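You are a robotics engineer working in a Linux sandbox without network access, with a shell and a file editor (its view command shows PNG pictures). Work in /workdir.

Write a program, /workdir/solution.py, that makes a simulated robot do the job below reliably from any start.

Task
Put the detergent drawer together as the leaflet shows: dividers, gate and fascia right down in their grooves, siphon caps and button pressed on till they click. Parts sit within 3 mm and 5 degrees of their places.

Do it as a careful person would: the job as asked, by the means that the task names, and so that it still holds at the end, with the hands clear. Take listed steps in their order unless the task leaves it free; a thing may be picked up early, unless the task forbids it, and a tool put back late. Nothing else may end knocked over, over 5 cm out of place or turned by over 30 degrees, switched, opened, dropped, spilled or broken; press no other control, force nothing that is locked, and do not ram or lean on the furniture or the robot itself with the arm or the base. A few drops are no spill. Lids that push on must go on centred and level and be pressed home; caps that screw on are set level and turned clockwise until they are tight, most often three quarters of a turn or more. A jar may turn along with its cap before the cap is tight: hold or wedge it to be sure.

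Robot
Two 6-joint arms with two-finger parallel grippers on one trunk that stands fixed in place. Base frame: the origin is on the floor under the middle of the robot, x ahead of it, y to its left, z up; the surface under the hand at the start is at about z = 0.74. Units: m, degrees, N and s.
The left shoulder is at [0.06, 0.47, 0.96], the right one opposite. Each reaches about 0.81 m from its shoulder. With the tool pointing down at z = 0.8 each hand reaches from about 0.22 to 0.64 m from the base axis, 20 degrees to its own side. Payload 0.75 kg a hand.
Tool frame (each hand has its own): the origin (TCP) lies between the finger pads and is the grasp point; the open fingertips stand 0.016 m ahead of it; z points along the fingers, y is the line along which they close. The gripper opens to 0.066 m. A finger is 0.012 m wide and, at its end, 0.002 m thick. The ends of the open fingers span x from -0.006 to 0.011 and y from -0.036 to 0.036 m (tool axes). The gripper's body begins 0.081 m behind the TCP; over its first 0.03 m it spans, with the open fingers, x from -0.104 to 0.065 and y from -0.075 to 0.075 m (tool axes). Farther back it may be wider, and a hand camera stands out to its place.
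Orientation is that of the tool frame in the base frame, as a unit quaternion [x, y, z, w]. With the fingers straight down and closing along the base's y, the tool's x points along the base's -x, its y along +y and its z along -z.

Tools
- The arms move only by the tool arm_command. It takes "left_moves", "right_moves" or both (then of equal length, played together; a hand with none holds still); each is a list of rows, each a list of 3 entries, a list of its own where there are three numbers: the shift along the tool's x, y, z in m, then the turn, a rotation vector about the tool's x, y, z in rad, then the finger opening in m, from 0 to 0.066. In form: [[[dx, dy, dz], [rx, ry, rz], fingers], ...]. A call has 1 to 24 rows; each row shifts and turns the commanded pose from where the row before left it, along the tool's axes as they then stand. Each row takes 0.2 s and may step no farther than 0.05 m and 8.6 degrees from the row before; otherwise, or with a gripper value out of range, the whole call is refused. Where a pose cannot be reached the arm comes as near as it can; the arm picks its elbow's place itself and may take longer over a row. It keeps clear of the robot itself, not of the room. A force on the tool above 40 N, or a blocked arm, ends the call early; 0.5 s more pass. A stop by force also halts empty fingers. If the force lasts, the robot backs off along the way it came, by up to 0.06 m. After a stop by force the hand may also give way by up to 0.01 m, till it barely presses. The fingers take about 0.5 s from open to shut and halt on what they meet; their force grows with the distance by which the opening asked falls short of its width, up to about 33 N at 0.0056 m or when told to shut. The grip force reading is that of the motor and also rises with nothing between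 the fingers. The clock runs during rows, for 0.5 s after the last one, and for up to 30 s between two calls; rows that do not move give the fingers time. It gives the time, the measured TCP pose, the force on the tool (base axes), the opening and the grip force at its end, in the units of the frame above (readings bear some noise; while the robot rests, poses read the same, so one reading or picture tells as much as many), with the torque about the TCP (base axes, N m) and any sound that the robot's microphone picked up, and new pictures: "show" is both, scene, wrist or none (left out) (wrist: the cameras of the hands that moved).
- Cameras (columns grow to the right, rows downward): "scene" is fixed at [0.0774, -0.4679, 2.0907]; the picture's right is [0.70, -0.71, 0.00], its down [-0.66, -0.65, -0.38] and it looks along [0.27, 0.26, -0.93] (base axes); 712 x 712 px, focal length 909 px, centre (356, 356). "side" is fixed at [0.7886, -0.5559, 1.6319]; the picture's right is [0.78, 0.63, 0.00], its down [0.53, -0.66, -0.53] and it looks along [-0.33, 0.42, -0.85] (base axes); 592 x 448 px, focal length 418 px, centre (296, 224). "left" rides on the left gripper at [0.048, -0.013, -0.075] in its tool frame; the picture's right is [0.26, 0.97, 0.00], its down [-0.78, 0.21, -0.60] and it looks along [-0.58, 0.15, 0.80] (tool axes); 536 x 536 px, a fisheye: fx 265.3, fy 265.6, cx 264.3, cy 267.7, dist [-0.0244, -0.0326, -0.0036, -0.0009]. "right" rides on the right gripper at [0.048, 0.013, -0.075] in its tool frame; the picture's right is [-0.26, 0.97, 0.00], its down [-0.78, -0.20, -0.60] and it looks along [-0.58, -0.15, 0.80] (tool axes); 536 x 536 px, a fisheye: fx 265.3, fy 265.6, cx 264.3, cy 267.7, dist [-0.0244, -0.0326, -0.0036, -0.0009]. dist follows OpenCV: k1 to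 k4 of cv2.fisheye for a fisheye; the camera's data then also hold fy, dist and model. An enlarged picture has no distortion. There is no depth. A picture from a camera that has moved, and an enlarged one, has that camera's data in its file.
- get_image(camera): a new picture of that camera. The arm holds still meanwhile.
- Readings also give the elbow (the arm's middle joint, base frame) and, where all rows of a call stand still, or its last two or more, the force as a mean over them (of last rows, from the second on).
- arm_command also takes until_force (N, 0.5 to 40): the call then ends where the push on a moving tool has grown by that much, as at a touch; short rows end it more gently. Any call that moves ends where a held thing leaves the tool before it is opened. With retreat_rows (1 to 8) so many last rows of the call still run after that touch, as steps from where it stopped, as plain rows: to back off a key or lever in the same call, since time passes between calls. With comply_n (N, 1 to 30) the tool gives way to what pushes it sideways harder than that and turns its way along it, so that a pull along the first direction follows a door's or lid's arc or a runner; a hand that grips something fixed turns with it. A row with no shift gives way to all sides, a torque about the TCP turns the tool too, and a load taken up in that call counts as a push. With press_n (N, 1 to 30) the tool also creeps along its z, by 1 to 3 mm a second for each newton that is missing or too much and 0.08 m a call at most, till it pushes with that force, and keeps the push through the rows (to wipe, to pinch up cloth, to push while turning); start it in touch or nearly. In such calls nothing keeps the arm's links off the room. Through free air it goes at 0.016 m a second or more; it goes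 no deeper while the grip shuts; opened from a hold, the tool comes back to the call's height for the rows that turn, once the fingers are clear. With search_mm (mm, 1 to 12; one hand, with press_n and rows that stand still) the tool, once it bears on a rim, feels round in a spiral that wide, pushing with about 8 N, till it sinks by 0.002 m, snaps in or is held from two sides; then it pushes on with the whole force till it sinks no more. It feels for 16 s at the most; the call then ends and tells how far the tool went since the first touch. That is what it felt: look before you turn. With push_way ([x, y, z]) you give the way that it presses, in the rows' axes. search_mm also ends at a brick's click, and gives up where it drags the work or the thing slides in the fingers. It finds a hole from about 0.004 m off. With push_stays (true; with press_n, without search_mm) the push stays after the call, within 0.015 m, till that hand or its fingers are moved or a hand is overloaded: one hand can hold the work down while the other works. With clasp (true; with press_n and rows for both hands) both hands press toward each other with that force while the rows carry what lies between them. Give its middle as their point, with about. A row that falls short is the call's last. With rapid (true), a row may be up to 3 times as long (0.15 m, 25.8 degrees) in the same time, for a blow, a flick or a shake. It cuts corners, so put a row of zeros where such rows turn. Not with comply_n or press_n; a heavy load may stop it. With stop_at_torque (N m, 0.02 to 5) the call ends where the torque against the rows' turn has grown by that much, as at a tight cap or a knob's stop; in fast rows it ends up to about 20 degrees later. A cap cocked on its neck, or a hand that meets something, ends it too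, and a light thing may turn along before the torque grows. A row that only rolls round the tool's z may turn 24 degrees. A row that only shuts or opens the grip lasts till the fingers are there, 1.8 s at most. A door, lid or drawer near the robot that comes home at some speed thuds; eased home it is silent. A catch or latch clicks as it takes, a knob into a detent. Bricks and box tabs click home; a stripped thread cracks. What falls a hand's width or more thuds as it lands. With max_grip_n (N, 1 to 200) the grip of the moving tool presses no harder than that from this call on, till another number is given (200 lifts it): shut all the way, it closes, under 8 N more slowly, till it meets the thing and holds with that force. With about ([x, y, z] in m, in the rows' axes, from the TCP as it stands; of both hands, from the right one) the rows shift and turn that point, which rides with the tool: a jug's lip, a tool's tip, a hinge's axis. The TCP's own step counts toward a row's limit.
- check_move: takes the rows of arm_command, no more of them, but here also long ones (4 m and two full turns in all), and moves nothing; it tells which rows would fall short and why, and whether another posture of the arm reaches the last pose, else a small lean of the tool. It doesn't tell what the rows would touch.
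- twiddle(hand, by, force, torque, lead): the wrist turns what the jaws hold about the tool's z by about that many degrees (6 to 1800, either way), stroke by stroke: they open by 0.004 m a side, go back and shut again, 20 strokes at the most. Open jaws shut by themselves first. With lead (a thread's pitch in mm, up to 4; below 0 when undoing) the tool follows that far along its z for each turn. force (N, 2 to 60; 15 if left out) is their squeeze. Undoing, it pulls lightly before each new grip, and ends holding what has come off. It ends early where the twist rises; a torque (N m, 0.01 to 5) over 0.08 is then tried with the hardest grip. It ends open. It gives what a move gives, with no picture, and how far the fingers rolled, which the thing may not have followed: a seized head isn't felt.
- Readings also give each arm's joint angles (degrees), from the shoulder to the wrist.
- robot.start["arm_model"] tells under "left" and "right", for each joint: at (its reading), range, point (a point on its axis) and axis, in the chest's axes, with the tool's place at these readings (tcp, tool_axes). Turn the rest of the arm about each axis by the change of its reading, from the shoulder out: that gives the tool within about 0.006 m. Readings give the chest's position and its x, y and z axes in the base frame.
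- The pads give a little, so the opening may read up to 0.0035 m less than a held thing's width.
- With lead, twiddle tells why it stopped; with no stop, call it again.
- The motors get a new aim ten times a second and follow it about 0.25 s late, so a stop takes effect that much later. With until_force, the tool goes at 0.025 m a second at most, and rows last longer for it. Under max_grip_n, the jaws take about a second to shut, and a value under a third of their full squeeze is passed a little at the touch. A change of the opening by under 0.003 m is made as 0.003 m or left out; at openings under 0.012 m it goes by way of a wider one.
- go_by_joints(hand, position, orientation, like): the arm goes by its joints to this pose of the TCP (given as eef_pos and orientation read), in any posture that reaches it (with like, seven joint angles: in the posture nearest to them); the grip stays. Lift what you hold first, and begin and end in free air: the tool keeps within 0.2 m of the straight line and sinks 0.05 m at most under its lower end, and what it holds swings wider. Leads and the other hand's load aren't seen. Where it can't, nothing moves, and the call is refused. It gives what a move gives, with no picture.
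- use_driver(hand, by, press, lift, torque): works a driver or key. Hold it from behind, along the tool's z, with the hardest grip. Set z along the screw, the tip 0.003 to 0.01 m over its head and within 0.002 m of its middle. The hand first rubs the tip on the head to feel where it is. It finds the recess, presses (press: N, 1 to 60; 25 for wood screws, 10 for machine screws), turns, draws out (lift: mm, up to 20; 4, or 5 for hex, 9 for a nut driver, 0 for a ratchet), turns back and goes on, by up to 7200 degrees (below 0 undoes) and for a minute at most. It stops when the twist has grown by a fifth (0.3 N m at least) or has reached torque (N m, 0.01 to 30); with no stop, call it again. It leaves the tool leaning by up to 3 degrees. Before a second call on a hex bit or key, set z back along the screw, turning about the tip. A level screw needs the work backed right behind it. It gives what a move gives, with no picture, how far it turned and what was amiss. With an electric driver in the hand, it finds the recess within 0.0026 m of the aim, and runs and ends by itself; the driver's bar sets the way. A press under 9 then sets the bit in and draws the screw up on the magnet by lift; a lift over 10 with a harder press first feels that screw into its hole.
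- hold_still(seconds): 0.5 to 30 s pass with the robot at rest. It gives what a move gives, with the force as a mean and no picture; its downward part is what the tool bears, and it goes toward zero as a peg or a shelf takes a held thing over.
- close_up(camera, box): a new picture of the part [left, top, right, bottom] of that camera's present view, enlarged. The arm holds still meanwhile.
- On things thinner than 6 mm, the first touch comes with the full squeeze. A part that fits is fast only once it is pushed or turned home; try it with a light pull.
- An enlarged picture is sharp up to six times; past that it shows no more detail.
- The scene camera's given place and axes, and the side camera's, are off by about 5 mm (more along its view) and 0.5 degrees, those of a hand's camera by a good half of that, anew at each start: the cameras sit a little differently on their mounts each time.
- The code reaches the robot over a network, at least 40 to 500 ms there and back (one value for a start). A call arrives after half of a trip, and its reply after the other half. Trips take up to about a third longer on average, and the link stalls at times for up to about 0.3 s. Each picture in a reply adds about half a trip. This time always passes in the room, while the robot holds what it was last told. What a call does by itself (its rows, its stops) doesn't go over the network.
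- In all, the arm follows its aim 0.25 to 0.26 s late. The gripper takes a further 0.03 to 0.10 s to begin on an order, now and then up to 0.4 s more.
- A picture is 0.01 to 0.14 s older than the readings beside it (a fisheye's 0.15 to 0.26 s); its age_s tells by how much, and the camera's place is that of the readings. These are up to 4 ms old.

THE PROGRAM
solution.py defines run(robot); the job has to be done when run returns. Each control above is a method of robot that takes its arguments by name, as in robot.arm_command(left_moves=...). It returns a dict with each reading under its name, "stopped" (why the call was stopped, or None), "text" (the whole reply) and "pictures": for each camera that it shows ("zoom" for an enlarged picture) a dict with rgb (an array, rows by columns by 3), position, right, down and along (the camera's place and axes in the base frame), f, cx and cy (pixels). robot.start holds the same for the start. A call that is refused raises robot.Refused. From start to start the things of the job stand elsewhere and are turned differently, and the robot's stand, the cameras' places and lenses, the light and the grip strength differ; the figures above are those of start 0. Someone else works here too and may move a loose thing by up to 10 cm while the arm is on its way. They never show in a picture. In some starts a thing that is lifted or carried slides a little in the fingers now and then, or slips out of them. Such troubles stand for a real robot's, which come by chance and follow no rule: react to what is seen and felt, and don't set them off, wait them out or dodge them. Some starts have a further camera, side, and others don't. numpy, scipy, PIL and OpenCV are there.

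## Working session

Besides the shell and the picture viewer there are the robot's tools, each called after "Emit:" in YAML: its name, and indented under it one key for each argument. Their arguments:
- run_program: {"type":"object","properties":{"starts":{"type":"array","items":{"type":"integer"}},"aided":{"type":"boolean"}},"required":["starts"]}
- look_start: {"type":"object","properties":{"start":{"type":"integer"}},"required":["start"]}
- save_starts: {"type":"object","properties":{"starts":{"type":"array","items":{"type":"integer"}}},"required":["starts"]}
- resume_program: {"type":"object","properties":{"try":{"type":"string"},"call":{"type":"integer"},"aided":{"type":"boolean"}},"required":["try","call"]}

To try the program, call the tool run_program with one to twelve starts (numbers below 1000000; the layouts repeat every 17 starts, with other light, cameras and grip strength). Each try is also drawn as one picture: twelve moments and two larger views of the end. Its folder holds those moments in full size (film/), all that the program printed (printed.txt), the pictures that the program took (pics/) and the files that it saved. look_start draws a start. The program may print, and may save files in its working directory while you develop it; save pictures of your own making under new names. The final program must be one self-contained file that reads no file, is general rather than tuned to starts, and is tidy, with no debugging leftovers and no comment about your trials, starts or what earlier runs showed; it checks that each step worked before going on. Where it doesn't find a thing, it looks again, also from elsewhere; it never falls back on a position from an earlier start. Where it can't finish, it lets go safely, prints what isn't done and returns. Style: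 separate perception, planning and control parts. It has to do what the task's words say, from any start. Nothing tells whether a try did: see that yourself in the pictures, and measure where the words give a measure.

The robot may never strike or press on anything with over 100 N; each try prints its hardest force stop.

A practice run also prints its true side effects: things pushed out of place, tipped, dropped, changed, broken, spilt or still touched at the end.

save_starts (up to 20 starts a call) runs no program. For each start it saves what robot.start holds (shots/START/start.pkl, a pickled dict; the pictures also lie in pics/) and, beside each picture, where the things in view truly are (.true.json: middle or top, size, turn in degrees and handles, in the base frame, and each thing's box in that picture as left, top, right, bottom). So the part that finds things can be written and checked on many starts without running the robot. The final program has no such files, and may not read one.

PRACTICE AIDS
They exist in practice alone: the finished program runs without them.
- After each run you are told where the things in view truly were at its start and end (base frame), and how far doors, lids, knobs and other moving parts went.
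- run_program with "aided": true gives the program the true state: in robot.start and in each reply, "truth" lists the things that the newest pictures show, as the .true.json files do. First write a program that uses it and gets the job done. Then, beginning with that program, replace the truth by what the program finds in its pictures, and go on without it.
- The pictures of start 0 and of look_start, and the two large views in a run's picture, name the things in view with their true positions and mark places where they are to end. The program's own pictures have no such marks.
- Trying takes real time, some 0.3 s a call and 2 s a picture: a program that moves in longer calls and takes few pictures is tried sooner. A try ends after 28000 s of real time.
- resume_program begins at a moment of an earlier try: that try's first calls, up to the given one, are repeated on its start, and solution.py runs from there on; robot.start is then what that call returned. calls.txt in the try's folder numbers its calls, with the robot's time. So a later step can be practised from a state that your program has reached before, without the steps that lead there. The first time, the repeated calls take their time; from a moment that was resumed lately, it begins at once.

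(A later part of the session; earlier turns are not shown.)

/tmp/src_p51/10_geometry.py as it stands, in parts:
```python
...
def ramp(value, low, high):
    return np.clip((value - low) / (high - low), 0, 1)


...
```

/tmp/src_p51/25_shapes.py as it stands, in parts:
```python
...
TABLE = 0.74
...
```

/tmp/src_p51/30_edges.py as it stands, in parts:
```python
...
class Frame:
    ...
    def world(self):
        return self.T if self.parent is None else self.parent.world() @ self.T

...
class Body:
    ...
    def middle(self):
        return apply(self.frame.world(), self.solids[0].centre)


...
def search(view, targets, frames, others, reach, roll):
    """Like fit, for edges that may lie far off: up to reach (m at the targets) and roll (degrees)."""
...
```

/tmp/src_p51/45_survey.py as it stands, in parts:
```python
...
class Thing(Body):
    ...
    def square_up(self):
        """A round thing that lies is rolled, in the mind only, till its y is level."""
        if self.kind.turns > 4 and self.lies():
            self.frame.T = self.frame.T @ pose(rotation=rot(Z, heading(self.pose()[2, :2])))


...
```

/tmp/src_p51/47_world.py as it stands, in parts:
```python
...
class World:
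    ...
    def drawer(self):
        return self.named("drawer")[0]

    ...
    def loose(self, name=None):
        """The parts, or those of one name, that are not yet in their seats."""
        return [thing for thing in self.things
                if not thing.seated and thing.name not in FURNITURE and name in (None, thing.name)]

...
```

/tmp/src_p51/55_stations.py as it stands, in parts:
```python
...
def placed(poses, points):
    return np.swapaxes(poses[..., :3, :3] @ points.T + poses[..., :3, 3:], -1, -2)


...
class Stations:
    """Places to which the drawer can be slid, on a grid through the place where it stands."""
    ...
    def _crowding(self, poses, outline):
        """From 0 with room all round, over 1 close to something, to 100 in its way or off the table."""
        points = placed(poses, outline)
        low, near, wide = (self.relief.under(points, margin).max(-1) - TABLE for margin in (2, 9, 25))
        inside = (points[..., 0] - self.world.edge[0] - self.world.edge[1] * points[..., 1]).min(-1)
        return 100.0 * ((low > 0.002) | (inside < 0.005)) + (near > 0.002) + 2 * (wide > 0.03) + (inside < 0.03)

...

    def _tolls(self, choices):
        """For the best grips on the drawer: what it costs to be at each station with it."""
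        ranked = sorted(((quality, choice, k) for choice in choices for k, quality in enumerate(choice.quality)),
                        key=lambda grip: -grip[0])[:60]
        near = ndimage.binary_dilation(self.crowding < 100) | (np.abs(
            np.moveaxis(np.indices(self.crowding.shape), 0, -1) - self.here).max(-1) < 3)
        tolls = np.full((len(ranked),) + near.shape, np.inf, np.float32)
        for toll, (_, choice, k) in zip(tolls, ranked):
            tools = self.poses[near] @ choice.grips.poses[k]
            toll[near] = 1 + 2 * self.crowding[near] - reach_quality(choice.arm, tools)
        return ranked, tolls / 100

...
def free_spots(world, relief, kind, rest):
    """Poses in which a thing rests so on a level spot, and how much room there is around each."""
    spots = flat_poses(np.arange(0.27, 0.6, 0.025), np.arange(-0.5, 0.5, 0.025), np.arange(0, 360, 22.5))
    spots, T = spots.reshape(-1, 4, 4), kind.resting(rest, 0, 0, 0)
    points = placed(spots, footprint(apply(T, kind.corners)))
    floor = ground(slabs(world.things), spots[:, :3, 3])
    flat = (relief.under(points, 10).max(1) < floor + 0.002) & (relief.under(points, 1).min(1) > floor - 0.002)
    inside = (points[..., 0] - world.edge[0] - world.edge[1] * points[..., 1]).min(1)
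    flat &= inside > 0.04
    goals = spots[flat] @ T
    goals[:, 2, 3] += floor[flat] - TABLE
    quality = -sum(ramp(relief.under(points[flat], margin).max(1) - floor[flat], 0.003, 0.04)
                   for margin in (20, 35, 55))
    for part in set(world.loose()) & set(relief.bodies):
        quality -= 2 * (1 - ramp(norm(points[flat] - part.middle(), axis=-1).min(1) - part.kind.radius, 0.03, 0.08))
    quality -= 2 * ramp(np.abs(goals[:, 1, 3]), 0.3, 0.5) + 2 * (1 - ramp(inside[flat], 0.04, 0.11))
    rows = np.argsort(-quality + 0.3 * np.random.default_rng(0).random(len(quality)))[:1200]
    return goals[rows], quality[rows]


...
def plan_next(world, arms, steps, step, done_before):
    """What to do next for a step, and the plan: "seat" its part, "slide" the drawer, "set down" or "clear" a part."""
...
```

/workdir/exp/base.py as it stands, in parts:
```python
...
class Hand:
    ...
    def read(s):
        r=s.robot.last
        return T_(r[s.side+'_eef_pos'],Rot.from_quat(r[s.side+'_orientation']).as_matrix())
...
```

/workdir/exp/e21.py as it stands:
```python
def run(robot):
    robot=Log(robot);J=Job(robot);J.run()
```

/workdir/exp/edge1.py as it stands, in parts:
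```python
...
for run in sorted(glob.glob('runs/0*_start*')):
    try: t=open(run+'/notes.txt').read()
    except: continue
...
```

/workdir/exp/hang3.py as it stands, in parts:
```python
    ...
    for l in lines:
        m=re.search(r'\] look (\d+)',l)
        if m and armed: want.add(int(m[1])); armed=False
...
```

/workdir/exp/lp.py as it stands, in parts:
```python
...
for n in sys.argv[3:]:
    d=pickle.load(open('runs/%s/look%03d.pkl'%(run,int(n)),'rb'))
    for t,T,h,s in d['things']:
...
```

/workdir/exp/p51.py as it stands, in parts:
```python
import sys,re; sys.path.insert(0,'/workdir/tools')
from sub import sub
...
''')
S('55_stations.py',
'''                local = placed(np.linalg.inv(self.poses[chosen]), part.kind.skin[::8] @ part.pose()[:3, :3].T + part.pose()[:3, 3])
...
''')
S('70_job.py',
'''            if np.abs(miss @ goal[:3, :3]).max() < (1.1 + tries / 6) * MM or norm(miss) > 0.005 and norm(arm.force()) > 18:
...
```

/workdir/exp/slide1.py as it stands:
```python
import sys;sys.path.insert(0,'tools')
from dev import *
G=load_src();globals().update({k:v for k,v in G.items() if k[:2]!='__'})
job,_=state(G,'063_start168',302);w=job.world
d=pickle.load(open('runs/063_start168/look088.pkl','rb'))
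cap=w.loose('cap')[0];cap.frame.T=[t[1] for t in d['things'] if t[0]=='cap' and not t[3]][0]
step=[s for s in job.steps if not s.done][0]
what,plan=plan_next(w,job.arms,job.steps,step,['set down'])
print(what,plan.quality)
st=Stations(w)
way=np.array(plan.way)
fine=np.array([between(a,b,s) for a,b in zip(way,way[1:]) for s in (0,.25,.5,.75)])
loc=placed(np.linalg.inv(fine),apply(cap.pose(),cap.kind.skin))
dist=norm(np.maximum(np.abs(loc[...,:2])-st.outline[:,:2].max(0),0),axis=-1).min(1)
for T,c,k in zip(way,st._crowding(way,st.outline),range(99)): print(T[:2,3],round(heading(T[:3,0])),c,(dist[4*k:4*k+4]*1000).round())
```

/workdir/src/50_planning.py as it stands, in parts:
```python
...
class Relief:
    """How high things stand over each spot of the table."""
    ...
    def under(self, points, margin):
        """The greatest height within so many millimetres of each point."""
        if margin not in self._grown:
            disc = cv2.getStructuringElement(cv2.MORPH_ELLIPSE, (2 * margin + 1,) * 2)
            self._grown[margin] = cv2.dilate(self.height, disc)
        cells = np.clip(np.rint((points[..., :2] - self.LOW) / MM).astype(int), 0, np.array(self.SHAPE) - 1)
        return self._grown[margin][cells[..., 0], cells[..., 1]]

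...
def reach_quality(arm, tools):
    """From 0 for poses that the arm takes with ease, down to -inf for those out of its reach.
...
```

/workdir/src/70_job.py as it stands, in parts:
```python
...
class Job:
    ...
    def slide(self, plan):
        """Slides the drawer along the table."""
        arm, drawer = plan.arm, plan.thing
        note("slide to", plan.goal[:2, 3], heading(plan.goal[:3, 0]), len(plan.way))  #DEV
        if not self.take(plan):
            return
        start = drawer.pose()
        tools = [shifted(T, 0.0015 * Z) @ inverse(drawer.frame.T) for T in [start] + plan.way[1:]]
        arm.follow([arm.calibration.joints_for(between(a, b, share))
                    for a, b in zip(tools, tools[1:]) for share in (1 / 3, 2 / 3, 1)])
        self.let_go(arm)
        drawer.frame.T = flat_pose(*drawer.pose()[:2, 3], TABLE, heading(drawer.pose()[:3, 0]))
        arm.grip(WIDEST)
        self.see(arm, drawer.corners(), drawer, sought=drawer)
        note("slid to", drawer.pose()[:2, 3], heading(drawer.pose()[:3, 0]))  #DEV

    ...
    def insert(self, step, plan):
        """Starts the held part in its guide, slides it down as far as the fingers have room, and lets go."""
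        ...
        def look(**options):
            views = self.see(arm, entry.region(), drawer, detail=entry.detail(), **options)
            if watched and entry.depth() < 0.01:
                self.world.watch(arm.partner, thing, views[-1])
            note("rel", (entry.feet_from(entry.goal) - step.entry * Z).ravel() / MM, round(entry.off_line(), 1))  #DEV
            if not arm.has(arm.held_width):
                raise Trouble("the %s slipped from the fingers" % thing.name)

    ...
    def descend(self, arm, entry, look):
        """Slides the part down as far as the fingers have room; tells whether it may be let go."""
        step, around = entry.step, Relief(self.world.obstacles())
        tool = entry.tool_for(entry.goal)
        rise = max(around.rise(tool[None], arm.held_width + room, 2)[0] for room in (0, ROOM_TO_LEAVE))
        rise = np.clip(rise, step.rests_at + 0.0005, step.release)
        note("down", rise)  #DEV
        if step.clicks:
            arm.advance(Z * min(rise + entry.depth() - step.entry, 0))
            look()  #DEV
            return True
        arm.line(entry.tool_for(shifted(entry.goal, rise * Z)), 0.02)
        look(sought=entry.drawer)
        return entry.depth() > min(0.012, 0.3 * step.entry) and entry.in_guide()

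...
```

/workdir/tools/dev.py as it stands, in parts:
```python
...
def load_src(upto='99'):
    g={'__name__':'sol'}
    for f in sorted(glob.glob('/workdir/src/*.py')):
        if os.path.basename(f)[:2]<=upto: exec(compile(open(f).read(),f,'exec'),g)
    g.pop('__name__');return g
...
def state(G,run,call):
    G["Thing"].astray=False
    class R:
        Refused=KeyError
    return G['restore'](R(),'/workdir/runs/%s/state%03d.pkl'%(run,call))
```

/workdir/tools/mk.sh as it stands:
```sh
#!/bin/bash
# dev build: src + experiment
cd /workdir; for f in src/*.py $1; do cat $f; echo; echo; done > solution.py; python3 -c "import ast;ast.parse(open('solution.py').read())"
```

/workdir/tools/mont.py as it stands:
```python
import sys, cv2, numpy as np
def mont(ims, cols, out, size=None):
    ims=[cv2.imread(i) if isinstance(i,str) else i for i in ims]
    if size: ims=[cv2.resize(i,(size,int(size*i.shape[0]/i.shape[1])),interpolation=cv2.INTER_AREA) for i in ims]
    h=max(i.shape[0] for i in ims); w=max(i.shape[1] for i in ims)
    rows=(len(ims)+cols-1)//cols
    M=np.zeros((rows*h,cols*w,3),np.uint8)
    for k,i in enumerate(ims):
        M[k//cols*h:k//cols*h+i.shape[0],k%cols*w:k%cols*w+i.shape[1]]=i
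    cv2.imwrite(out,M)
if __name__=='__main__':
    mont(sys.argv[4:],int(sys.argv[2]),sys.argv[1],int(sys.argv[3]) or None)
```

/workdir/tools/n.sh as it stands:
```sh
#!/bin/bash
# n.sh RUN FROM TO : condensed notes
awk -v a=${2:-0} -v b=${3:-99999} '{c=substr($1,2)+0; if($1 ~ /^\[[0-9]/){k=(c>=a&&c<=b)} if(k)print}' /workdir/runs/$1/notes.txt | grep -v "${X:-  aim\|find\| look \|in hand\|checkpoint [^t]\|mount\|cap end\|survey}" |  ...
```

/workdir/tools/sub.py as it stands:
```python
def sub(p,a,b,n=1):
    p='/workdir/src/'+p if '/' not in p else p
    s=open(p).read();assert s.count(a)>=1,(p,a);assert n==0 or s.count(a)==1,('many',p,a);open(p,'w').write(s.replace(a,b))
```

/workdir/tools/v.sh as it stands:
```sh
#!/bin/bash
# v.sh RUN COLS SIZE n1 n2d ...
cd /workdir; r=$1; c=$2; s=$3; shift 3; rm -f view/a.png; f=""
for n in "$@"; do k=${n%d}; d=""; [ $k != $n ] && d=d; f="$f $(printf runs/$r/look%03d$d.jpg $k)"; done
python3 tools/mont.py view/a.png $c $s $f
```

```bash
cd /workdir && cat > /tmp/p53.py <<'E'
import sys;sys.path.insert(0,'/workdir/tools')
from sub import sub
sub('55_stations.py','''    def _tolls(self, choices):''','''    def _brushing(self, poses):
        """What it costs to pass close by something, most of all by a loose part, which may roll away or topple."""
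        points, parts = placed(poses, self.outline), Relief([part for part in self.world.loose() if not part.held])
        return sum(cost * (relief.under(points, margin).max(-1) > TABLE + 0.002)
                   for relief, margin, cost in ((self.relief, 9, 12), (parts, 20, 40), (parts, 10, 120)))

    def _tolls(self, choices):''')
sub('55_stations.py','''        tolls = np.full((len(ranked),) + near.shape, np.inf, np.float32)
''','''        tolls = np.full((len(ranked),) + near.shape, np.inf, np.float32)
        passing = 1 + 2 * self.crowding[near] + self._brushing(self.poses[near])
''')
sub('55_stations.py','''toll[near] = 1 + 2 * self.crowding[near] - reach_quality(choice.arm, tools)''','''toll[near] = passing - reach_quality(choice.arm, tools)''')
sub('70_job.py','''            look()  #DEV
''','')
E
python3 /tmp/p53.py && OMP_NUM_THREADS=1 python3 exp/slide1.py; grep -n "#DEV" src/*.py | grep -v "05_dev\|note(\|checkpoint(\|show("
```

```text
slide -10.066122509694178
[ 0.43 -0.07] 7 1.0 [76. 76. 75. 75.]
[ 0.44 -0.07] 10 1.0 [74. 73. 71. 69.]
[ 0.45 -0.07] 17 0.0 [67. 64. 61. 58.]
[ 0.45 -0.08] 27 0.0 [54. 51. 48. 46.]
[ 0.44 -0.08] 37 1.0 [43. 42. 40. 38.]
[ 0.43 -0.09] 47 1.0 [37. 37. 37. 37.]
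[ 0.41 -0.09] 57 1.0 [37. 39. 40. 41.]
[ 0.4  -0.08] 67 1.0 []
src/47_world.py:202:        outcome.groups += backdrop.groups  #DEV
src/70_job.py:335:        before = apply(arm.tool(), FINGERTIP)  #DEV
```

```bash
cd /workdir && cat > exp/setd1.py <<'E'
import sys,glob,re;sys.path.insert(0,'tools')
from dev import *
for run in sorted(glob.glob('runs/0[4-6]*_start*')):
    try: L=open(run+'/notes.txt').read().splitlines()
    except: continue
    name=None
    for i,l in enumerate(L):
        m=re.search(r'\] take (.*) (left|right)',l)
        if m: name=m.group(1)
        m=re.search(r'set down at \[(.*?)\] \[(.*?)\]',l)
        if m and name in('cap','button'):
            looks_=[int(re.search(r'look (\d+)',x).group(1)) for x in L[i:i+200] if '] look ' in x]
            ps=[]
            for n in looks_[1:12]:
                d=pickle.load(open(run+'/look%03d.pkl'%n,'rb'))
                g=np.array([float(x) for x in m.group(1).split()])
                c=[t for t in d['things'] if t[0]==name and not t[3]]
                if not c: continue
                t=min(c,key=lambda t:np.linalg.norm(t[1][:3,3]-g))
                if t[2]: break
                ps.append(t[1][:3,3])
                if len(ps)==1: dr=[t[1][:2,3] for t in d['things'] if t[0]=='drawer']
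            nxt=[re.sub(r'.*?\] ','',x,1)[:28] for x in L[i:i+60] if 'slide to' in x or 'TROUBLE' in x or 'take '+name in x][:2]
            print(run[5:],name,m.group(1),'|',m.group(2),'moved',round(1000*np.linalg.norm(ps[-1]-ps[0])) if ps else None,'drawer',round(1000*np.linalg.norm(dr[0]-ps[0][:2])) if ps and dr else None,nxt)
E
python3 exp/setd1.py 2>/dev/null| cut -c1-170
```

```text
045_start103 button  0.49 -0.29  0.76 | 0. 1. 0. moved 1 drawer 315 ['take button right -6.0 lean ']
045_start106 cap  0.41 -0.16  0.75 | 1. 0. 0. moved 1 drawer None ['take cap right -3.71 lean 30']
045_start108 button  0.46 -0.29  0.76 | -1.  0.  0. moved 1 drawer None ['slide to [ 0.42 -0.04] -95.0', 'take button right -2.76 lean']
045_start109 cap  0.35 -0.21  0.75 | 0.97 0.26 0.   moved 2 drawer 221 ['take cap right -3.99 lean 37']
045_start114 cap  0.41 -0.16  0.75 | 0.97 0.26 0.   moved 5 drawer 168 ['take cap right -3.72 lean 31']
045_start114 button  0.41 -0.24  0.76 | -1.  0.  0. moved 1 drawer 242 ['slide to [ 0.39 -0.03] -89.8', 'take button right -2.7 lean ']
045_start117 cap  0.37 -0.23  0.75 | 1. 0. 0. moved 1 drawer 160 ['slide to [ 0.48 -0.12] -91.5', 'take cap right -3.95 lean 31']
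045_start118 cap  0.5  -0.21  0.75 | 1. 0. 0. moved 2 drawer 185 ['slide to [ 0.37 -0.13] -90.1', 'take cap right -4.42 lean 31']
045_start118 button  0.55 -0.26  0.75 | -1.  0.  0. moved 1 drawer 221 ['take button right -2.88 lean']
047_start120 button  0.5  -0.31  0.76 | 0. 1. 0. moved 1 drawer 262 ['take button right -4.06 lean']
047_start123 cap  0.44 -0.13  0.75 | 1. 0. 0. moved 1 drawer 163 ['take cap right -3.45 lean 37']
047_start124 button  0.52 -0.31  0.76 | -1.  0.  0. moved 1 drawer 180 ['take button right -2.8 lean ']
047_start125 button  0.47 -0.29  0.76 | -1.  0.  0. moved 1 drawer None ['take button right -2.9 lean ']
047_start126 cap  0.52 -0.36  0.76 | 0.97 0.26 0.   moved 2 drawer 339 ['take cap right -3.75 lean 31']
047_start127 cap  0.58 -0.31  0.75 | 1. 0. 0. moved 1 drawer None ['take cap right -3.58 lean 38']
049_start128 cap  0.6  -0.21  0.75 |  0.97 -0.26  0.   moved 346 drawer None ['take cap right -2.48 lean 36', 'take cap right -3.87 lean 30']
049_start128 cap  0.6  -0.26  0.75 |  0.71 -0.71  0.   moved 1 drawer 332 ['take cap right -3.89 lean 31']
049_start131 cap  0.5  -0.16  0.75 | 0.97 0.26 0.   moved 2 drawer 201 ['take cap right -3.69 lean 29']
049_start131 button  0.47 -0.16  0.75 | -1.  0.  0. moved 1 drawer 196 ['slide to [ 0.35 -0.03] -89.2', 'take button right -3.83 lean']
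049_start132 cap  0.52 -0.11  0.75 |  0.97 -0.26  0.   moved 4 drawer 191 ['take cap right -5.8 lean 31.']
049_start132 cap  0.52 -0.13  0.75 | 0.97 0.26 0.   moved 2 drawer 207 ['take cap right -4.23 lean 33']
049_start132 button  0.45 -0.21  0.76 | -1.  0.  0. moved 4 drawer 226 ['take button right -3.81 lean']
049_start134 cap  0.33 -0.29  0.76 | 1. 0. 0. moved 0 drawer 240 ['slide to [ 0.46 -0.09] -90.8', 'take cap right -3.57 lean 38']
049_start135 cap  0.52 -0.21  0.75 | 1. 0. 0. moved 1 drawer 193 ['slide to [ 0.38 -0.14] -90.9', 'take cap right -3.97 lean 33']
049_start135 button  0.55 -0.26  0.75 | -1.  0.  0. moved 4 drawer 214 ['take button right -2.9 lean ']
053_start137 button  0.5  -0.29  0.76 | 0. 1. 0. moved 2 drawer 262 ['take button right -3.99 lean']
053_start137 button  0.5  -0.29  0.76 | 0. 1. 0. moved 1 drawer 266 ['slide to [ 0.4  -0.06] -89.8', 'take button right -4.91 lean']
053_start140 cap  0.57 -0.23  0.75 | 1. 0. 0. moved 1 drawer None ['take cap right -4.4 lean 30.']
053_start141 button  0.51 -0.31  0.76 | -1.  0.  0. moved 1 drawer 208 ['take button right -3.46 lean']
053_start142 button  0.47 -0.29  0.76 | -1.  0.  0. moved 1 drawer None ['take button right -3.84 lean', 'slide to [ 0.5  -0.05] -38.0']
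053_start143 cap  0.52 -0.36  0.76 | 0.97 0.26 0.   moved 2 drawer 331 ['take cap right -3.73 lean 31']
055_start144 cap  0.58 -0.31  0.75 | 1. 0. 0. moved 2 drawer None ['take cap right -3.59 lean 38']
055_start145 cap  0.6  -0.31  0.75 |  1. -0.  0. moved 1 drawer 352 ['take cap right -4.29 lean 39']
055_start145 button  0.41 -0.26  0.76 | -1.  0.  0. moved 4 drawer 237 ['TROUBLE the button is not wh', 'take button right -2.78 lean']
055_start148 cap  0.52 -0.16  0.75 |  0.97 -0.26  0.   moved 4 drawer 192 ['take cap right -3.7 lean 30.']
055_start148 button  0.47 -0.19  0.75 | -1.  0.  0. moved 1 drawer 194 ['slide to [ 0.35 -0.04] -92.0', 'take button right -3.25 lean']
055_start149 cap  0.52 -0.11  0.75 |  0.97 -0.26  0.   moved 2 drawer 185 ['slide to [ 0.35 -0.04] -94.6', 'take cap right -5.23 lean 38']
055_start149 cap  0.52 -0.11  0.75 | 1. 0. 0. moved 2 drawer 183 ['take cap right -3.96 lean 31']
055_start149 button  0.45 -0.21  0.76 | -1.  0.  0. moved 4 drawer 197 ['take button right -2.87 lean']
055_start150 button  0.57 -0.31  0.76 | -1.  0.  0. moved 1 drawer 184 ['take button right -3.23 lean', 'TROUBLE the fascia is not wh']
055_start151 cap  0.47 -0.21  0.75 | 1. 0. 0. moved 34 drawer 174 ['slide to [ 0.38 -0.09] -92.5', 'take cap right -3.89 lean 31']
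056_start147 cap  0.46 -0.23  0.76 | 1. 0. 0. moved 1 drawer 211 ['take cap right -4.31 lean 39']
057_start152 cap  0.52 -0.23  0.75 | 1. 0. 0. moved 3 drawer 204 ['slide to [ 0.37 -0.12] -91.0', 'take cap right -3.91 lean 30']
057_start152 button  0.55 -0.24  0.75 | -1.  0.  0. moved 2 drawer 211 ['take button right -3.33 lean', 'slide to [ 0.42 -0.12] -30.6']
057_start154 button  0.51 -0.24  0.76 | 0. 1. 0. moved 1 drawer 237 ['slide to [ 0.43 -0.05] -81.0', 'take button right -3.82 lean']
057_start157 cap  0.5  -0.13  0.75 | 1. 0. 0. moved 2 drawer None ['take cap right -3.72 lean 31']
058_start158 button  0.52 -0.31  0.76 | -1.  0.  0. moved 1 drawer 221 ['slide to [ 0.5  -0.09] 173.4', 'take button right -2.68 lean']
062_start159 button  0.46 -0.29  0.76 | -1.  0.  0. moved 0 drawer None ['slide to [ 0.39 -0.05] -97.3', 'take button right -2.68 lean']
062_start160 cap  0.52 -0.36  0.76 | 0.97 0.26 0.   moved 2 drawer 383 ['take cap right -4.44 lean 36']
062_start161 cap  0.58 -0.31  0.75 | 1. 0. 0. moved 2 drawer 364 ['take cap right -3.32 lean 38']
062_start162 cap  0.6  -0.21  0.75 |  0.97 -0.26  0.   moved 1 drawer None ['take cap right -3.94 lean 32']
062_start165 cap  0.5  -0.16  0.75 | 0.97 0.26 0.   moved 1 drawer 199 ['take cap right -4.24 lean 30']
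062_start165 button  0.45 -0.29  0.76 | -1.  0.  0. moved 0 drawer 292 ['take button right -3.94 lean']
062_start166 cap  0.52 -0.11  0.75 |  0.97 -0.26  0.   moved 4 drawer 189 ['take cap right -5.57 lean 38']
062_start166 cap  0.52 -0.13  0.75 | 0.97 0.26 0.   moved 1 drawer 200 ['take cap right -3.74 lean 39', 'TROUBLE the cover is not whe']
062_start166 button  0.44 -0.29  0.76 | -1.  0.  0. moved 0 drawer None ['take button right -3.95 lean']
063_start167 button  0.55 -0.34  0.76 | -1.  0.  0. moved 2 drawer 188 ['take button right -3.0 lean ']
063_start168 cap  0.46 -0.21  0.75 | 1. 0. 0. moved 108 drawer 145 ['slide to [ 0.48 -0.09] 167.0', 'TROUBLE the cap is not where']
063_start169 cap  0.52 -0.21  0.75 | 1. 0. 0. moved 3 drawer 186 ['slide to [ 0.37 -0.12] -90.8', 'take cap right -3.92 lean 31']
063_start169 button  0.55 -0.24  0.75 | -1.  0.  0. moved 0 drawer 210 ['take button right -2.74 lean']
063_start171 button  0.49 -0.26  0.76 | 0. 1. 0. moved 1 drawer 244 ['slide to [ 0.41 -0.04] -80.9', 'take button right -3.55 lean']
063_start174 cap  0.46 -0.13  0.75 | 1. 0. 0. moved 2 drawer None ['take cap right -3.8 lean 32.']
063_start174 button  0.41 -0.29  0.76 | -1.  0.  0. moved 1 drawer 259 ['take button right -2.83 lean']
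```

```bash
cd /workdir && cat > /tmp/p54.py <<'E'
import sys;sys.path.insert(0,'/workdir/tools')
from sub import sub
sub('55_stations.py','''    quality -= 2 * ramp(np.abs(goals[:, 1, 3]), 0.3, 0.5)''','''    quality -= 2 * (1 - ramp(norm(points[flat] - world.drawer.middle(), axis=-1).min(1), 0.135, 0.17))
    quality -= 2 * ramp(np.abs(goals[:, 1, 3]), 0.3, 0.5)''')
E
python3 /tmp/p54.py; cat > exp/slide2.py <<'E'
import sys;sys.path.insert(0,'tools')
from dev import *
G=load_src();globals().update({k:v for k,v in G.items() if k[:2]!='__'})
G['_dev']['on']=True;G['_dev']['f']=sys.stdout
job,_=state(G,sys.argv[1],int(sys.argv[2]));w=job.world
step=[s for s in job.steps if not s.done][0];done=[]
while len(done)<6:
    what,plan=plan_next(w,job.arms,job.steps,step,done);done.append(what)
    print(what,round(plan.quality,1),plan.thing.name,plan.thing.middle(),'->',plan.goal[:3,3])
    if what=='seat':break
    if what=='slide':
        st=Stations(w);way=np.array(plan.way);print(' crowd',st._crowding(way,st.outline),st._brushing(way))
    plan.thing.frame.T=plan.goal;plan.thing.square_up()
E
OMP_NUM_THREADS=1 python3 exp/slide2.py 063_start168 302;OMP_NUM_THREADS=1 python3 exp/slide2.py 063_start173 234; grep "done cap" runs/055_start151/notes.txt runs/055_start149/notes.txt  runs/063_start169/notes.txt
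```

```text
[302 0s] next cap -14.8 -17.5 best -12.9
set down -1.0 cap [ 0.35 -0.31  0.76] -> [ 0.52 -0.21  0.75]
[302 0s] next cap -8.5 -inf best -3.7
[302 0s]   station [ 0.4  -0.08] -83 -4.2 -3.9
slide -3.3 drawer [ 0.43 -0.07  0.76] -> [ 0.4  -0.08  0.74]
 crowd [1. 0. 0. 0. 1. 1. 1. 1. 1. 0.] [0 0 0 0 0 0 0 0 0 0]
[302 0s] next cap -3.9 -4.2 best -3.7
seat -3.9 cap [ 0.52 -0.22  0.75] -> [ 0.43 -0.15  0.75]
[234 0s] next cap -2.3 -2.5 best -1.3
seat -2.3 cap [ 0.36 -0.34  0.76] -> [ 0.43 -0.05  0.75]
runs/055_start151/notes.txt:[232 545s] checkpoint done cap
runs/055_start151/notes.txt:[340 798s] checkpoint done cap
runs/055_start149/notes.txt:[256 587s] checkpoint done cap
runs/055_start149/notes.txt:[338 751s] checkpoint done cap
runs/063_start169/notes.txt:[231 571s] checkpoint done cap
runs/063_start169/notes.txt:[331 817s] checkpoint done cap
```

```bash
cd /workdir && tools/mk.sh exp/e21.py
```

```text
(no output)
```

Emit:
run_program:
  starts: [173,175,176,177,178,179,180,181]

```text
start 173: the program ran to its end; ended at 1809 s after 919 calls; force stops 0; side effects: none; picture: runs/064_start173/film.png
truly, at the start (base frame, m): detergent drawer middle [0.459, -0.142, 0.764], turned 178.0 degrees; long divider middle [0.556, -0.439, 0.771], turned -91.0 degrees; short divider middle [0.535, 0.117, 0.771], turned -90.0 degrees; short divider middle [0.535, 0.052, 0.771], turned -90.0 degrees; liquid gate middle [0.425, 0.084, 0.776], turned -90.0 degrees; softener cover middle [0.476, -0.437, 0.759], turned -91.0 degrees; drawer fascia middle [0.556, 0.274, 0.775], turned 97.0 degrees; siphon cap middle [0.356, -0.342, 0.757], turned -94.0 degrees; siphon cap middle [0.366, -0.424, 0.757], turned -126.0 degrees; release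 button middle [0.445, -0.557, 0.757], turned -63.0 degrees; divider board middle [0.485, 0.122, 0.75], turned -90.0 degrees; siphon board middle [0.471, -0.437, 0.751], turned -91.0 degrees; drawer leaflet middle [0.734, -0.198, 0.873], turned -90.0 degrees
truly, at the end (base frame, m): detergent drawer middle [0.432, -0.085, 0.764], turned 9.0 degrees; long divider middle [0.432, -0.085, 0.766], turned 9.0 degrees; short divider middle [0.392, -0.063, 0.766], turned -171.0 degrees; short divider middle [0.465, -0.051, 0.766], turned -171.0 degrees; liquid gate middle [0.426, -0.114, 0.771], turned -171.0 degrees; softener cover middle [0.476, -0.437, 0.759], turned -91.0 degrees; drawer fascia middle [0.556, 0.274, 0.775], turned 97.0 degrees; siphon cap middle [0.136, -0.099, 0.054], turned -165.0 degrees; siphon cap middle [0.428, -0.057, 0.766], turned -71.0 degrees; release button middle [0.445, -0.557, 0.757], turned -64.0 degrees
the cap is not where it was
the cap is nowhere to be seen
the cap is nowhere to be seen
the cap is nowhere to be seen
the cap is nowhere to be seen
the cap is nowhere to be seen
the cap is nowhere to be seen
the cap is nowhere to be seen
the cap is nowhere to be seen
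the cap is nowhere to be seen
Not done: cap, cover, button, fascia

start 175: the program ran to its end; ended at 1108 s after 553 calls; force stops 0; side effects: none; picture: runs/064_start175/film.png
truly, at the start (base frame, m): detergent drawer middle [0.503, -0.089, 0.764], turned -156.0 degrees; long divider middle [0.603, -0.345, 0.771], turned -77.0 degrees; short divider middle [0.591, 0.164, 0.771], turned -84.0 degrees; short divider middle [0.598, 0.099, 0.771], turned -84.0 degrees; liquid gate middle [0.485, 0.119, 0.776], turned -84.0 degrees; softener cover middle [0.555, -0.44, 0.759], turned 91.0 degrees; drawer fascia middle [0.467, 0.327, 0.749], turned -99.0 degrees; siphon cap middle [0.401, -0.344, 0.757], turned 22.0 degrees; siphon cap middle [0.431, -0.419, 0.757], turned 25.0 degrees; release button middle [0.478, -0.517, 0.748], turned 4.0 degrees; siphon board middle [0.52, -0.363, 0.751], turned -77.0 degrees; divider board middle [0.541, 0.163, 0.75], turned -84.0 degrees
truly, at the end (base frame, m): detergent drawer middle [0.47, -0.113, 0.764], turned -88.0 degrees; long divider middle [0.47, -0.113, 0.766], turned -88.0 degrees; short divider middle [0.497, -0.076, 0.766], turned 92.0 degrees; short divider middle [0.5, -0.15, 0.766], turned 93.0 degrees; liquid gate middle [0.442, -0.104, 0.771], turned 92.0 degrees; softener cover middle [0.5, -0.151, 0.792], turned 92.0 degrees; drawer fascia middle [0.466, 0.005, 0.775], turned -88.0 degrees; siphon cap middle [0.498, -0.113, 0.766], turned -2.0 degrees; siphon cap middle [0.501, -0.187, 0.766], turned 4.0 degrees; release button middle [0.446, -0.213, 0.785], turned -87.0 degrees
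The drawer is put together.

start 176: the program ran to its end; ended at 1044 s after 526 calls; force stops 0; side effects: none; picture: runs/064_start176/film.png
truly, at the start (base frame, m): detergent drawer middle [0.455, -0.014, 0.764], turned -157.0 degrees; long divider middle [0.521, -0.377, 0.771], turned 84.0 degrees; short divider middle [0.533, 0.214, 0.771], turned -90.0 degrees; short divider middle [0.533, 0.149, 0.771], turned -90.0 degrees; liquid gate middle [0.423, 0.181, 0.776], turned -90.0 degrees; softener cover middle [0.472, -0.316, 0.759], turned -100.0 degrees; drawer fascia middle [0.508, 0.247, 0.784], turned 95.0 degrees; siphon cap middle [0.376, -0.264, 0.757], turned -16.0 degrees; siphon cap middle [0.4, -0.333, 0.757], turned -97.0 degrees; release button middle [0.382, -0.404, 0.757], turned -134.0 degrees; siphon board middle [0.467, -0.315, 0.751], turned -100.0 degrees; divider board middle [0.483, 0.219, 0.75], turned -90.0 degrees; drawer leaflet middle [0.771, -0.085, 0.873], turned -90.0 degrees
truly, at the end (base frame, m): detergent drawer middle [0.423, -0.04, 0.764], turned -87.0 degrees; long divider middle [0.423, -0.041, 0.766], turned -87.0 degrees; short divider middle [0.454, -0.077, 0.766], turned -87.0 degrees; short divider middle [0.45, -0.003, 0.766], turned -87.0 degrees; liquid gate middle [0.395, -0.032, 0.771], turned -88.0 degrees; softener cover middle [0.454, -0.077, 0.792], turned 93.0 degrees; drawer fascia middle [0.418, 0.078, 0.775], turned -87.0 degrees; siphon cap middle [0.451, -0.04, 0.766], turned -49.0 degrees; siphon cap middle [0.455, -0.114, 0.766], turned -11.0 degrees; release button middle [0.4, -0.141, 0.785], turned -87.0 degrees
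the cap is not where it was
The drawer is put together.

start 177: the program ran to its end; ended at 1173 s after 518 calls; force stops 0; side effects: none; picture: runs/064_start177/film.png
truly, at the start (base frame, m): detergent drawer middle [0.451, -0.022, 0.764], turned 8.0 degrees; long divider middle [0.583, -0.301, 0.771], turned -86.0 degrees; short divider middle [0.516, 0.27, 0.771], turned -78.0 degrees; short divider middle [0.529, 0.206, 0.771], turned -78.0 degrees; liquid gate middle [0.415, 0.215, 0.776], turned -78.0 degrees; softener cover middle [0.513, -0.195, 0.759], turned 88.0 degrees; drawer fascia middle [0.453, 0.326, 0.784], turned -78.0 degrees; siphon cap middle [0.366, -0.212, 0.755], turned -173.0 degrees; siphon cap middle [0.403, -0.278, 0.757], turned 19.0 degrees; release button middle [0.407, -0.35, 0.757], turned 91.0 degrees; divider board middle [0.466, 0.264, 0.75], turned -78.0 degrees; siphon board middle [0.498, -0.307, 0.751], turned -86.0 degrees
truly, at the end (base frame, m): detergent drawer middle [0.423, -0.015, 0.764], turned -95.0 degrees; long divider middle [0.423, -0.015, 0.766], turned -95.0 degrees; short divider middle [0.448, -0.055, 0.766], turned -94.0 degrees; short divider middle [0.454, 0.019, 0.766], turned 86.0 degrees; liquid gate middle [0.396, -0.003, 0.771], turned -95.0 degrees; softener cover middle [0.448, -0.056, 0.792], turned 85.0 degrees; drawer fascia middle [0.433, 0.103, 0.775], turned -95.0 degrees; siphon cap middle [0.445, -0.092, 0.766], turned -27.0 degrees; siphon cap middle [0.451, -0.018, 0.766], turned 39.0 degrees; release button middle [0.388, -0.111, 0.785], turned -95.0 degrees
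The drawer is put together.

start 178: the program ran to its end; ended at 1277 s after 709 calls; force stops 0; side effects: none; picture: runs/064_start178/film.png
truly, at the start (base frame, m): detergent drawer middle [0.449, -0.004, 0.764], turned -99.0 degrees; long divider middle [0.477, -0.29, 0.771], turned -88.0 degrees; short divider middle [0.42, 0.249, 0.771], turned -89.0 degrees; short divider middle [0.421, 0.184, 0.771], turned -89.0 degrees; liquid gate middle [0.31, 0.215, 0.776], turned -89.0 degrees; softener cover middle [0.393, -0.221, 0.759], turned 90.0 degrees; drawer fascia middle [0.369, 0.316, 0.784], turned -89.0 degrees; siphon cap middle [0.295, -0.18, 0.757], turned -47.0 degrees; siphon cap middle [0.296, -0.282, 0.757], turned 143.0 degrees; release button middle [0.404, -0.403, 0.757], turned -68.0 degrees; divider board middle [0.37, 0.254, 0.75], turned -89.0 degrees; siphon board middle [0.392, -0.293, 0.751], turned -88.0 degrees; drawer leaflet middle [0.679, 0.007, 0.873], turned -92.0 degrees; yellow t-shirt middle [0.625, 0.514, 0.775], its own corners (two of the hem, then the upper outer ends) [[0.63, 0.594, 0.742], [0.648, 0.518, 0.741], [0.527, 0.497, 0.741], [0.698, 0.574, 0.743]], the middle of its top edge [0.572, 0.422, 0.742], 17% lying open
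truly, at the end (base frame, m): detergent drawer middle [0.36, -0.018, 0.764], turned -91.0 degrees; long divider middle [0.36, -0.018, 0.766], turned -91.0 degrees; short divider middle [0.387, -0.057, 0.766], turned -91.0 degrees; short divider middle [0.389, 0.017, 0.766], turned -91.0 degrees; liquid gate middle [0.332, -0.008, 0.771], turned -91.0 degrees; softener cover middle [0.387, -0.057, 0.792], turned 89.0 degrees; drawer fascia middle [0.362, 0.1, 0.775], turned -91.0 degrees; siphon cap middle [0.388, -0.02, 0.766], turned -23.0 degrees; siphon cap middle [0.386, -0.094, 0.766], turned 17.0 degrees; release button middle [0.33, -0.117, 0.785], turned -91.0 degrees
the cap does not enter its guide
The drawer is put together.

start 179: the program ran to its end; ended at 1348 s after 731 calls; force stops 0; side effects: none; picture: runs/064_start179/film.png
truly, at the start (base frame, m): detergent drawer middle [0.43, -0.045, 0.764], turned 8.0 degrees; long divider middle [0.508, -0.288, 0.771], turned -78.0 degrees; short divider middle [0.498, 0.25, 0.771], turned -94.0 degrees; short divider middle [0.494, 0.185, 0.771], turned -94.0 degrees; liquid gate middle [0.386, 0.224, 0.776], turned -94.0 degrees; softener cover middle [0.43, -0.305, 0.759], turned -78.0 degrees; drawer fascia middle [0.419, 0.356, 0.784], turned 152.0 degrees; siphon cap middle [0.33, -0.282, 0.757], turned 70.0 degrees; siphon cap middle [0.299, -0.351, 0.753], turned -148.0 degrees; release button middle [0.334, -0.401, 0.757], turned 134.0 degrees; siphon board middle [0.425, -0.306, 0.751], turned -78.0 degrees; divider board middle [0.449, 0.258, 0.75], turned -94.0 degrees; drawer leaflet middle [0.705, 0.06, 0.873], turned -90.0 degrees
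truly, at the end (base frame, m): detergent drawer middle [0.411, -0.027, 0.764], turned -71.0 degrees; long divider middle [0.411, -0.027, 0.766], turned -71.0 degrees; short divider middle [0.426, 0.016, 0.766], turned 109.0 degrees; short divider middle [0.45, -0.054, 0.766], turned 109.0 degrees; liquid gate middle [0.381, -0.026, 0.771], turned -71.0 degrees; softener cover middle [0.45, -0.053, 0.792], turned 109.0 degrees; drawer fascia middle [0.373, 0.085, 0.775], turned -71.0 degrees; siphon cap middle [0.461, -0.089, 0.766], turned -75.0 degrees; siphon cap middle [0.438, -0.019, 0.766], turned -150.0 degrees; release button middle [0.416, -0.13, 0.785], turned -72.0 degrees
there is no way to get the short divider to its place
the cover is not where it was
the button does not enter its guide
The drawer is put together.

start 180: the program ran to its end; ended at 995 s after 423 calls; force stops 0; side effects: none; picture: runs/064_start180/film.png
truly, at the start (base frame, m): detergent drawer middle [0.51, 0.024, 0.764], turned -89.0 degrees; long divider middle [0.557, -0.275, 0.771], turned -102.0 degrees; short divider middle [0.539, 0.27, 0.771], turned -90.0 degrees; short divider middle [0.539, 0.205, 0.771], turned -90.0 degrees; liquid gate middle [0.429, 0.238, 0.776], turned -90.0 degrees; softener cover middle [0.478, -0.259, 0.759], turned -102.0 degrees; drawer fascia middle [0.49, 0.338, 0.784], turned -90.0 degrees; siphon cap middle [0.399, -0.202, 0.757], turned 140.0 degrees; siphon cap middle [0.404, -0.243, 0.769], turned -102.0 degrees; release button middle [0.357, -0.31, 0.757], turned -87.0 degrees; siphon board middle [0.474, -0.258, 0.751], turned -102.0 degrees; divider board middle [0.489, 0.275, 0.75], turned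 -90.0 degrees
truly, at the end (base frame, m): detergent drawer middle [0.409, 0.018, 0.764], turned -99.0 degrees; long divider middle [0.409, 0.018, 0.766], turned -99.0 degrees; short divider middle [0.432, -0.024, 0.766], turned -99.0 degrees; short divider middle [0.443, 0.05, 0.766], turned -99.0 degrees; liquid gate middle [0.383, 0.033, 0.771], turned 81.0 degrees; softener cover middle [0.431, -0.024, 0.792], turned -99.0 degrees; drawer fascia middle [0.427, 0.135, 0.775], turned -99.0 degrees; siphon cap middle [0.425, -0.06, 0.766], turned -125.0 degrees; siphon cap middle [0.437, 0.013, 0.766], turned -166.0 degrees; release button middle [0.366, -0.075, 0.785], turned -99.0 degrees
The drawer is put together.

start 181: the program ran to its end; ended at 950 s after 459 calls; force stops 0; side effects: none; picture: runs/064_start181/film.png
truly, at the start (base frame, m): detergent drawer middle [0.471, -0.011, 0.764], turned 179.0 degrees; long divider middle [0.592, -0.314, 0.771], turned -90.0 degrees; short divider middle [0.519, 0.193, 0.771], turned -99.0 degrees; short divider middle [0.509, 0.129, 0.771], turned -99.0 degrees; liquid gate middle [0.405, 0.179, 0.776], turned -99.0 degrees; softener cover middle [0.523, -0.445, 0.759], turned 89.0 degrees; drawer fascia middle [0.481, 0.268, 0.784], turned -99.0 degrees; siphon cap middle [0.423, -0.225, 0.757], turned -19.0 degrees; siphon cap middle [0.368, -0.289, 0.757], turned -37.0 degrees; release button middle [0.369, -0.415, 0.757], turned -147.0 degrees; divider board middle [0.471, 0.206, 0.75], turned -99.0 degrees; siphon board middle [0.485, -0.338, 0.751], turned -90.0 degrees
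truly, at the end (base frame, m): detergent drawer middle [0.425, -0.055, 0.764], turned -94.0 degrees; long divider middle [0.425, -0.055, 0.766], turned -94.0 degrees; short divider middle [0.451, -0.095, 0.766], turned -94.0 degrees; short divider middle [0.455, -0.021, 0.766], turned -94.0 degrees; liquid gate middle [0.398, -0.043, 0.771], turned 86.0 degrees; softener cover middle [0.45, -0.095, 0.792], turned 86.0 degrees; drawer fascia middle [0.433, 0.063, 0.775], turned -94.0 degrees; siphon cap middle [0.447, -0.131, 0.766], turned 1.0 degrees; siphon cap middle [0.453, -0.058, 0.766], turned 4.0 degrees; release button middle [0.39, -0.151, 0.785], turned -94.0 degrees
The drawer is put together.
```

```bash
cd /workdir && grep -n "TROUBLE\|done \|SOUND" runs/064_start173/notes.txt | head -14; a=$(grep "done gate" runs/064_start173/notes.txt | sed 's/\[\([0-9]*\).*/\1/'); X='in hand\|checkpoint [^t]\|mount\|find\|lengthw' W=170 tools/n.sh 064_start173 $a $((a+45))
```

```text
33:[37 81s] SOUND ['heard: thud']
66:[63 131s] checkpoint done long divider
114:[113 247s] checkpoint done short divider
155:[150 319s] checkpoint done short divider
226:[211 442s] checkpoint done gate
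230:[218 467s] TROUBLE the cap is not where it was
283:[281 588s] SOUND ['heard: snap']
287:[285 592s] checkpoint done cap
323:[344 716s] TROUBLE the cap is nowhere to be seen
368:[411 853s] TROUBLE the cap is nowhere to be seen
413:[483 991s] TROUBLE the cap is nowhere to be seen
458:[555 1123s] TROUBLE the cap is nowhere to be seen
503:[622 1253s] TROUBLE the cap is nowhere to be seen
548:[689 1383s] TROUBLE the cap is nowhere to be seen
[211 442s] look 57 [ 0.21 0.12 -0.76 0.01 0.16 -0.08] drawe:0.79 sipho:0.80 divid:0.53 cover:0.65 gate:0.48 cap:0.66 cap:0.01 long :0.45 short:0.26
[211 442s] off seat gate 0.48 [-0.06 -0.03 -1.13] -1.068
[211 442s] next cap -3.3 -3.5 best -1.3
[217 467s] look 58 [-0.01 -1.02 0.37 0.28 -0.04 0.17] drawe:0.72 sipho:0.62 cover:0.84 cap:0.69 cap:0.01 butto:0.00 long :0.56
[218 467s] look 59 [-0.07 0.06 0.12 -0.05 0.02 0.01] sipho:0.92 cap:0.72 cap:0.03
[218 467s] TROUBLE the cap is not where it was
[218 467s] checkpoint trouble
[230 481s] survey [('drawer', (0.75)), ('gate', 0.0), ('long divider', 0.0), ('short divider', 0.0), ('short divider', 0.0), ('divider board', (0.78)), ('siphon board', (
[230 481s] next cap -7.0 -6.2 best -3.8
[233 504s] look 60 [-1.1 1.47 1.05 -0.11 0.01 -0.08] sipho:0.48 cover:0.79 cap:0.73 butto:0.52
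[234 504s] look 61 [ 0.37 -0.55 -1.07 -0.43 0.08 -0.34] sipho:0.69 cover:0.30 cap:0.77
[237 508s] look 62 [ 0.4 -1.51 -0.4 -0.37 -0.13 -0.11] sipho:0.79 cover:0.85 cap:0.70 butto:0.50
[237 508s] cap end 0 0.24 0.56 0.57 1.0 1.0
[237 508s] take cap right -3.76 lean 44.0 [ 5.8 0. 38.76] 0.016 0.013
[242 522s] look 63 [-0.68 -1.11 -0.92 -0.18 -0.59 -0.27] sipho:0.76 cover:0.73 cap:0.73
[243 524s] aim [-2.06 0.53 1.39 0.12 -0.09 -0.14] [-3.5 1. 3.4]
[244 524s] look 64 [-0.09 0.02 0.27 -0.05 0.06 -0.07] drawe:0.75 sipho:0.76 cover:0.77 cap:0.70
[245 527s] aim [-0.45 0.14 -0.62 0.05 -0.04 0.07] [-3.3 0. 4.8]
[246 528s] gripped [-1.44 -0.84 0.86] 0.014
[248 530s] hangs 18 [66. 38. 0. 38. 67. 0. 1. 1. 1. 0.]
[250 533s] hangs 40 [106. -0. 7. 31. 106. 0. 1. 1. 1. 0.]
[252 533s] look 65 [ 0.35 0.64 -0.52 0.43 -0.08 0.32] drawe:0.56 gate:0.45 long :0.52 sipho:0.72 cover:0.71 cap:0.74
```

```bash
cd /workdir && X='checkpoint [^t]\|mount\|find\|lengthw' W=170 tools/n.sh 064_start173 20 42; sed -n 28,40p runs/064_start173/calls.txt; tools/v.sh 064_start173 3 450 1 2 3 4 5 6; X='checkpoint [^t]\|mount\|find\|lengthw' W=170 tools/n.sh 063_start173 22 40
```

```text
[21 18s] survey [('drawer', (0.77)), ('siphon board', (0.67)), ('divider board', (0.67)), ('leaflet', (0.64)), ('cover', (0.79)), ('gate', (0.62)), ('cap', (0.79)), ('cap
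[21 18s] next long divider -1.3 -1.3 best -1.3
[25 59s] look 1 [-1.06 3.11 -1.13 1.17 4.49 4.47] sipho:0.82 cover:0.75 cap:0.67 cap:0.73 butto:0.46 long :0.74
[25 59s] take long divider right -1.03 lean 0.0 [16.8 0. 42. ] 0.003 0.013
[29 66s] look 2 [ 0.09 -0.17 0.5 -0.02 0.12 -0. ] sipho:0.68 cover:0.61 long :0.78
[30 69s] aim [-0.14 0.11 -0.92 -0.14 0.3 0.01] [0.9 0.3 1.5]
[31 69s] look 3 [ 0.24 0.2 -0.83 -0.12 0.04 0.11] sipho:0.64 cover:0.63 long :0.78
[32 71s] aim [-0.05 -0.54 -1.46 0.12 -0.16 -0.03] [2.4 0.8 2.6]
[33 73s] aim [ 1.32 -0.38 2.3 -0.03 -0.47 -0.09] [-1.8 0.1 2.5]
[34 75s] aim [-2.1 1.22 -0.55 0.05 0.25 0.15] [1.7 0. 2.5]
[35 77s] aim [-0.57 -0.56 -0.64 0.06 0.24 0.07] [1. 0.1 2. ]
[36 79s] gripped [-0.46 -0.36 -0.06] 0.001
[37 81s] SOUND ['heard: thud']
[38 81s] hangs 19 [56. 39. 48. 38. 51. 0. 1. 1. 1. 1.]
[40 84s] hangs 37 [90. 46. 45. 41. 50. 0. 1. 1. 1. 1.]
[42 84s] in hand [0. 0. 0. 0. 0. 0.]
[42 84s] look 4 [-0.34 -0.39 0.11 -0.06 0.08 -0.07] sipho:0.72 cover:0.74 cap:0.77 long :0.73
[42 84s] cap end 40 0.19 0.55 0.73 0.07 -0.07
28 66.8 s arm_command
29 66.8 s close_up
30 69.7 s arm_command
31 69.8 s close_up
32 71.9 s arm_command
33 73.9 s arm_command
34 75.9 s arm_command
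35 77.9 s arm_command
36 79.1 s arm_command
37 81.3 s arm_command
38 81.3 s close_up
39 84.2 s arm_command
40 84.2 s close_up
[25 59s] look 1 [-1.01 3.17 -1.02 1.16 4.42 4.48] sipho:0.79 cover:0.75 cap:0.66 cap:0.68 butto:0.43 long :0.74
[25 59s] take long divider right -1.03 lean 1.0 [16.8 0. 42. ] 0.003 0.013
[29 67s] look 2 [-0.17 -0.4 0.17 -0.1 0.18 0.1 ] sipho:0.67 cover:0.61 long :0.76
[30 69s] aim [-1.13 0.43 -1.25 -0.06 0.22 -0.11] [0.8 0.2 1.6]
[31 69s] look 3 [ 0.38 0.1 -0.59 0.12 0.05 0.05] sipho:0.68 cover:0.63 long :0.75
[32 72s] aim [ 0.17 -0.32 -0.64 0.02 -0.24 0.02] [2.4 0.6 2.6]
[33 73s] gripped [-0.38 -0.1 -0.06] 0.001
[35 75s] hangs 19 [62. 62. 36. 44. 62. 0. 1. 1. 1. 1.]
[37 78s] hangs 37 [74. 45. 36. 23. 51. 0. 1. 1. 1. 1.]
[39 78s] in hand [0. 0. 0. 0. 0. 0.]
[39 78s] look 4 [-0.28 -1. 0.76 -0.12 0.44 -0.1 ] sipho:0.70 cover:0.72 cap:0.76 long :0.73
[39 78s] cap end 40 0.18 0.56 0.74 0.08 -0.08
```

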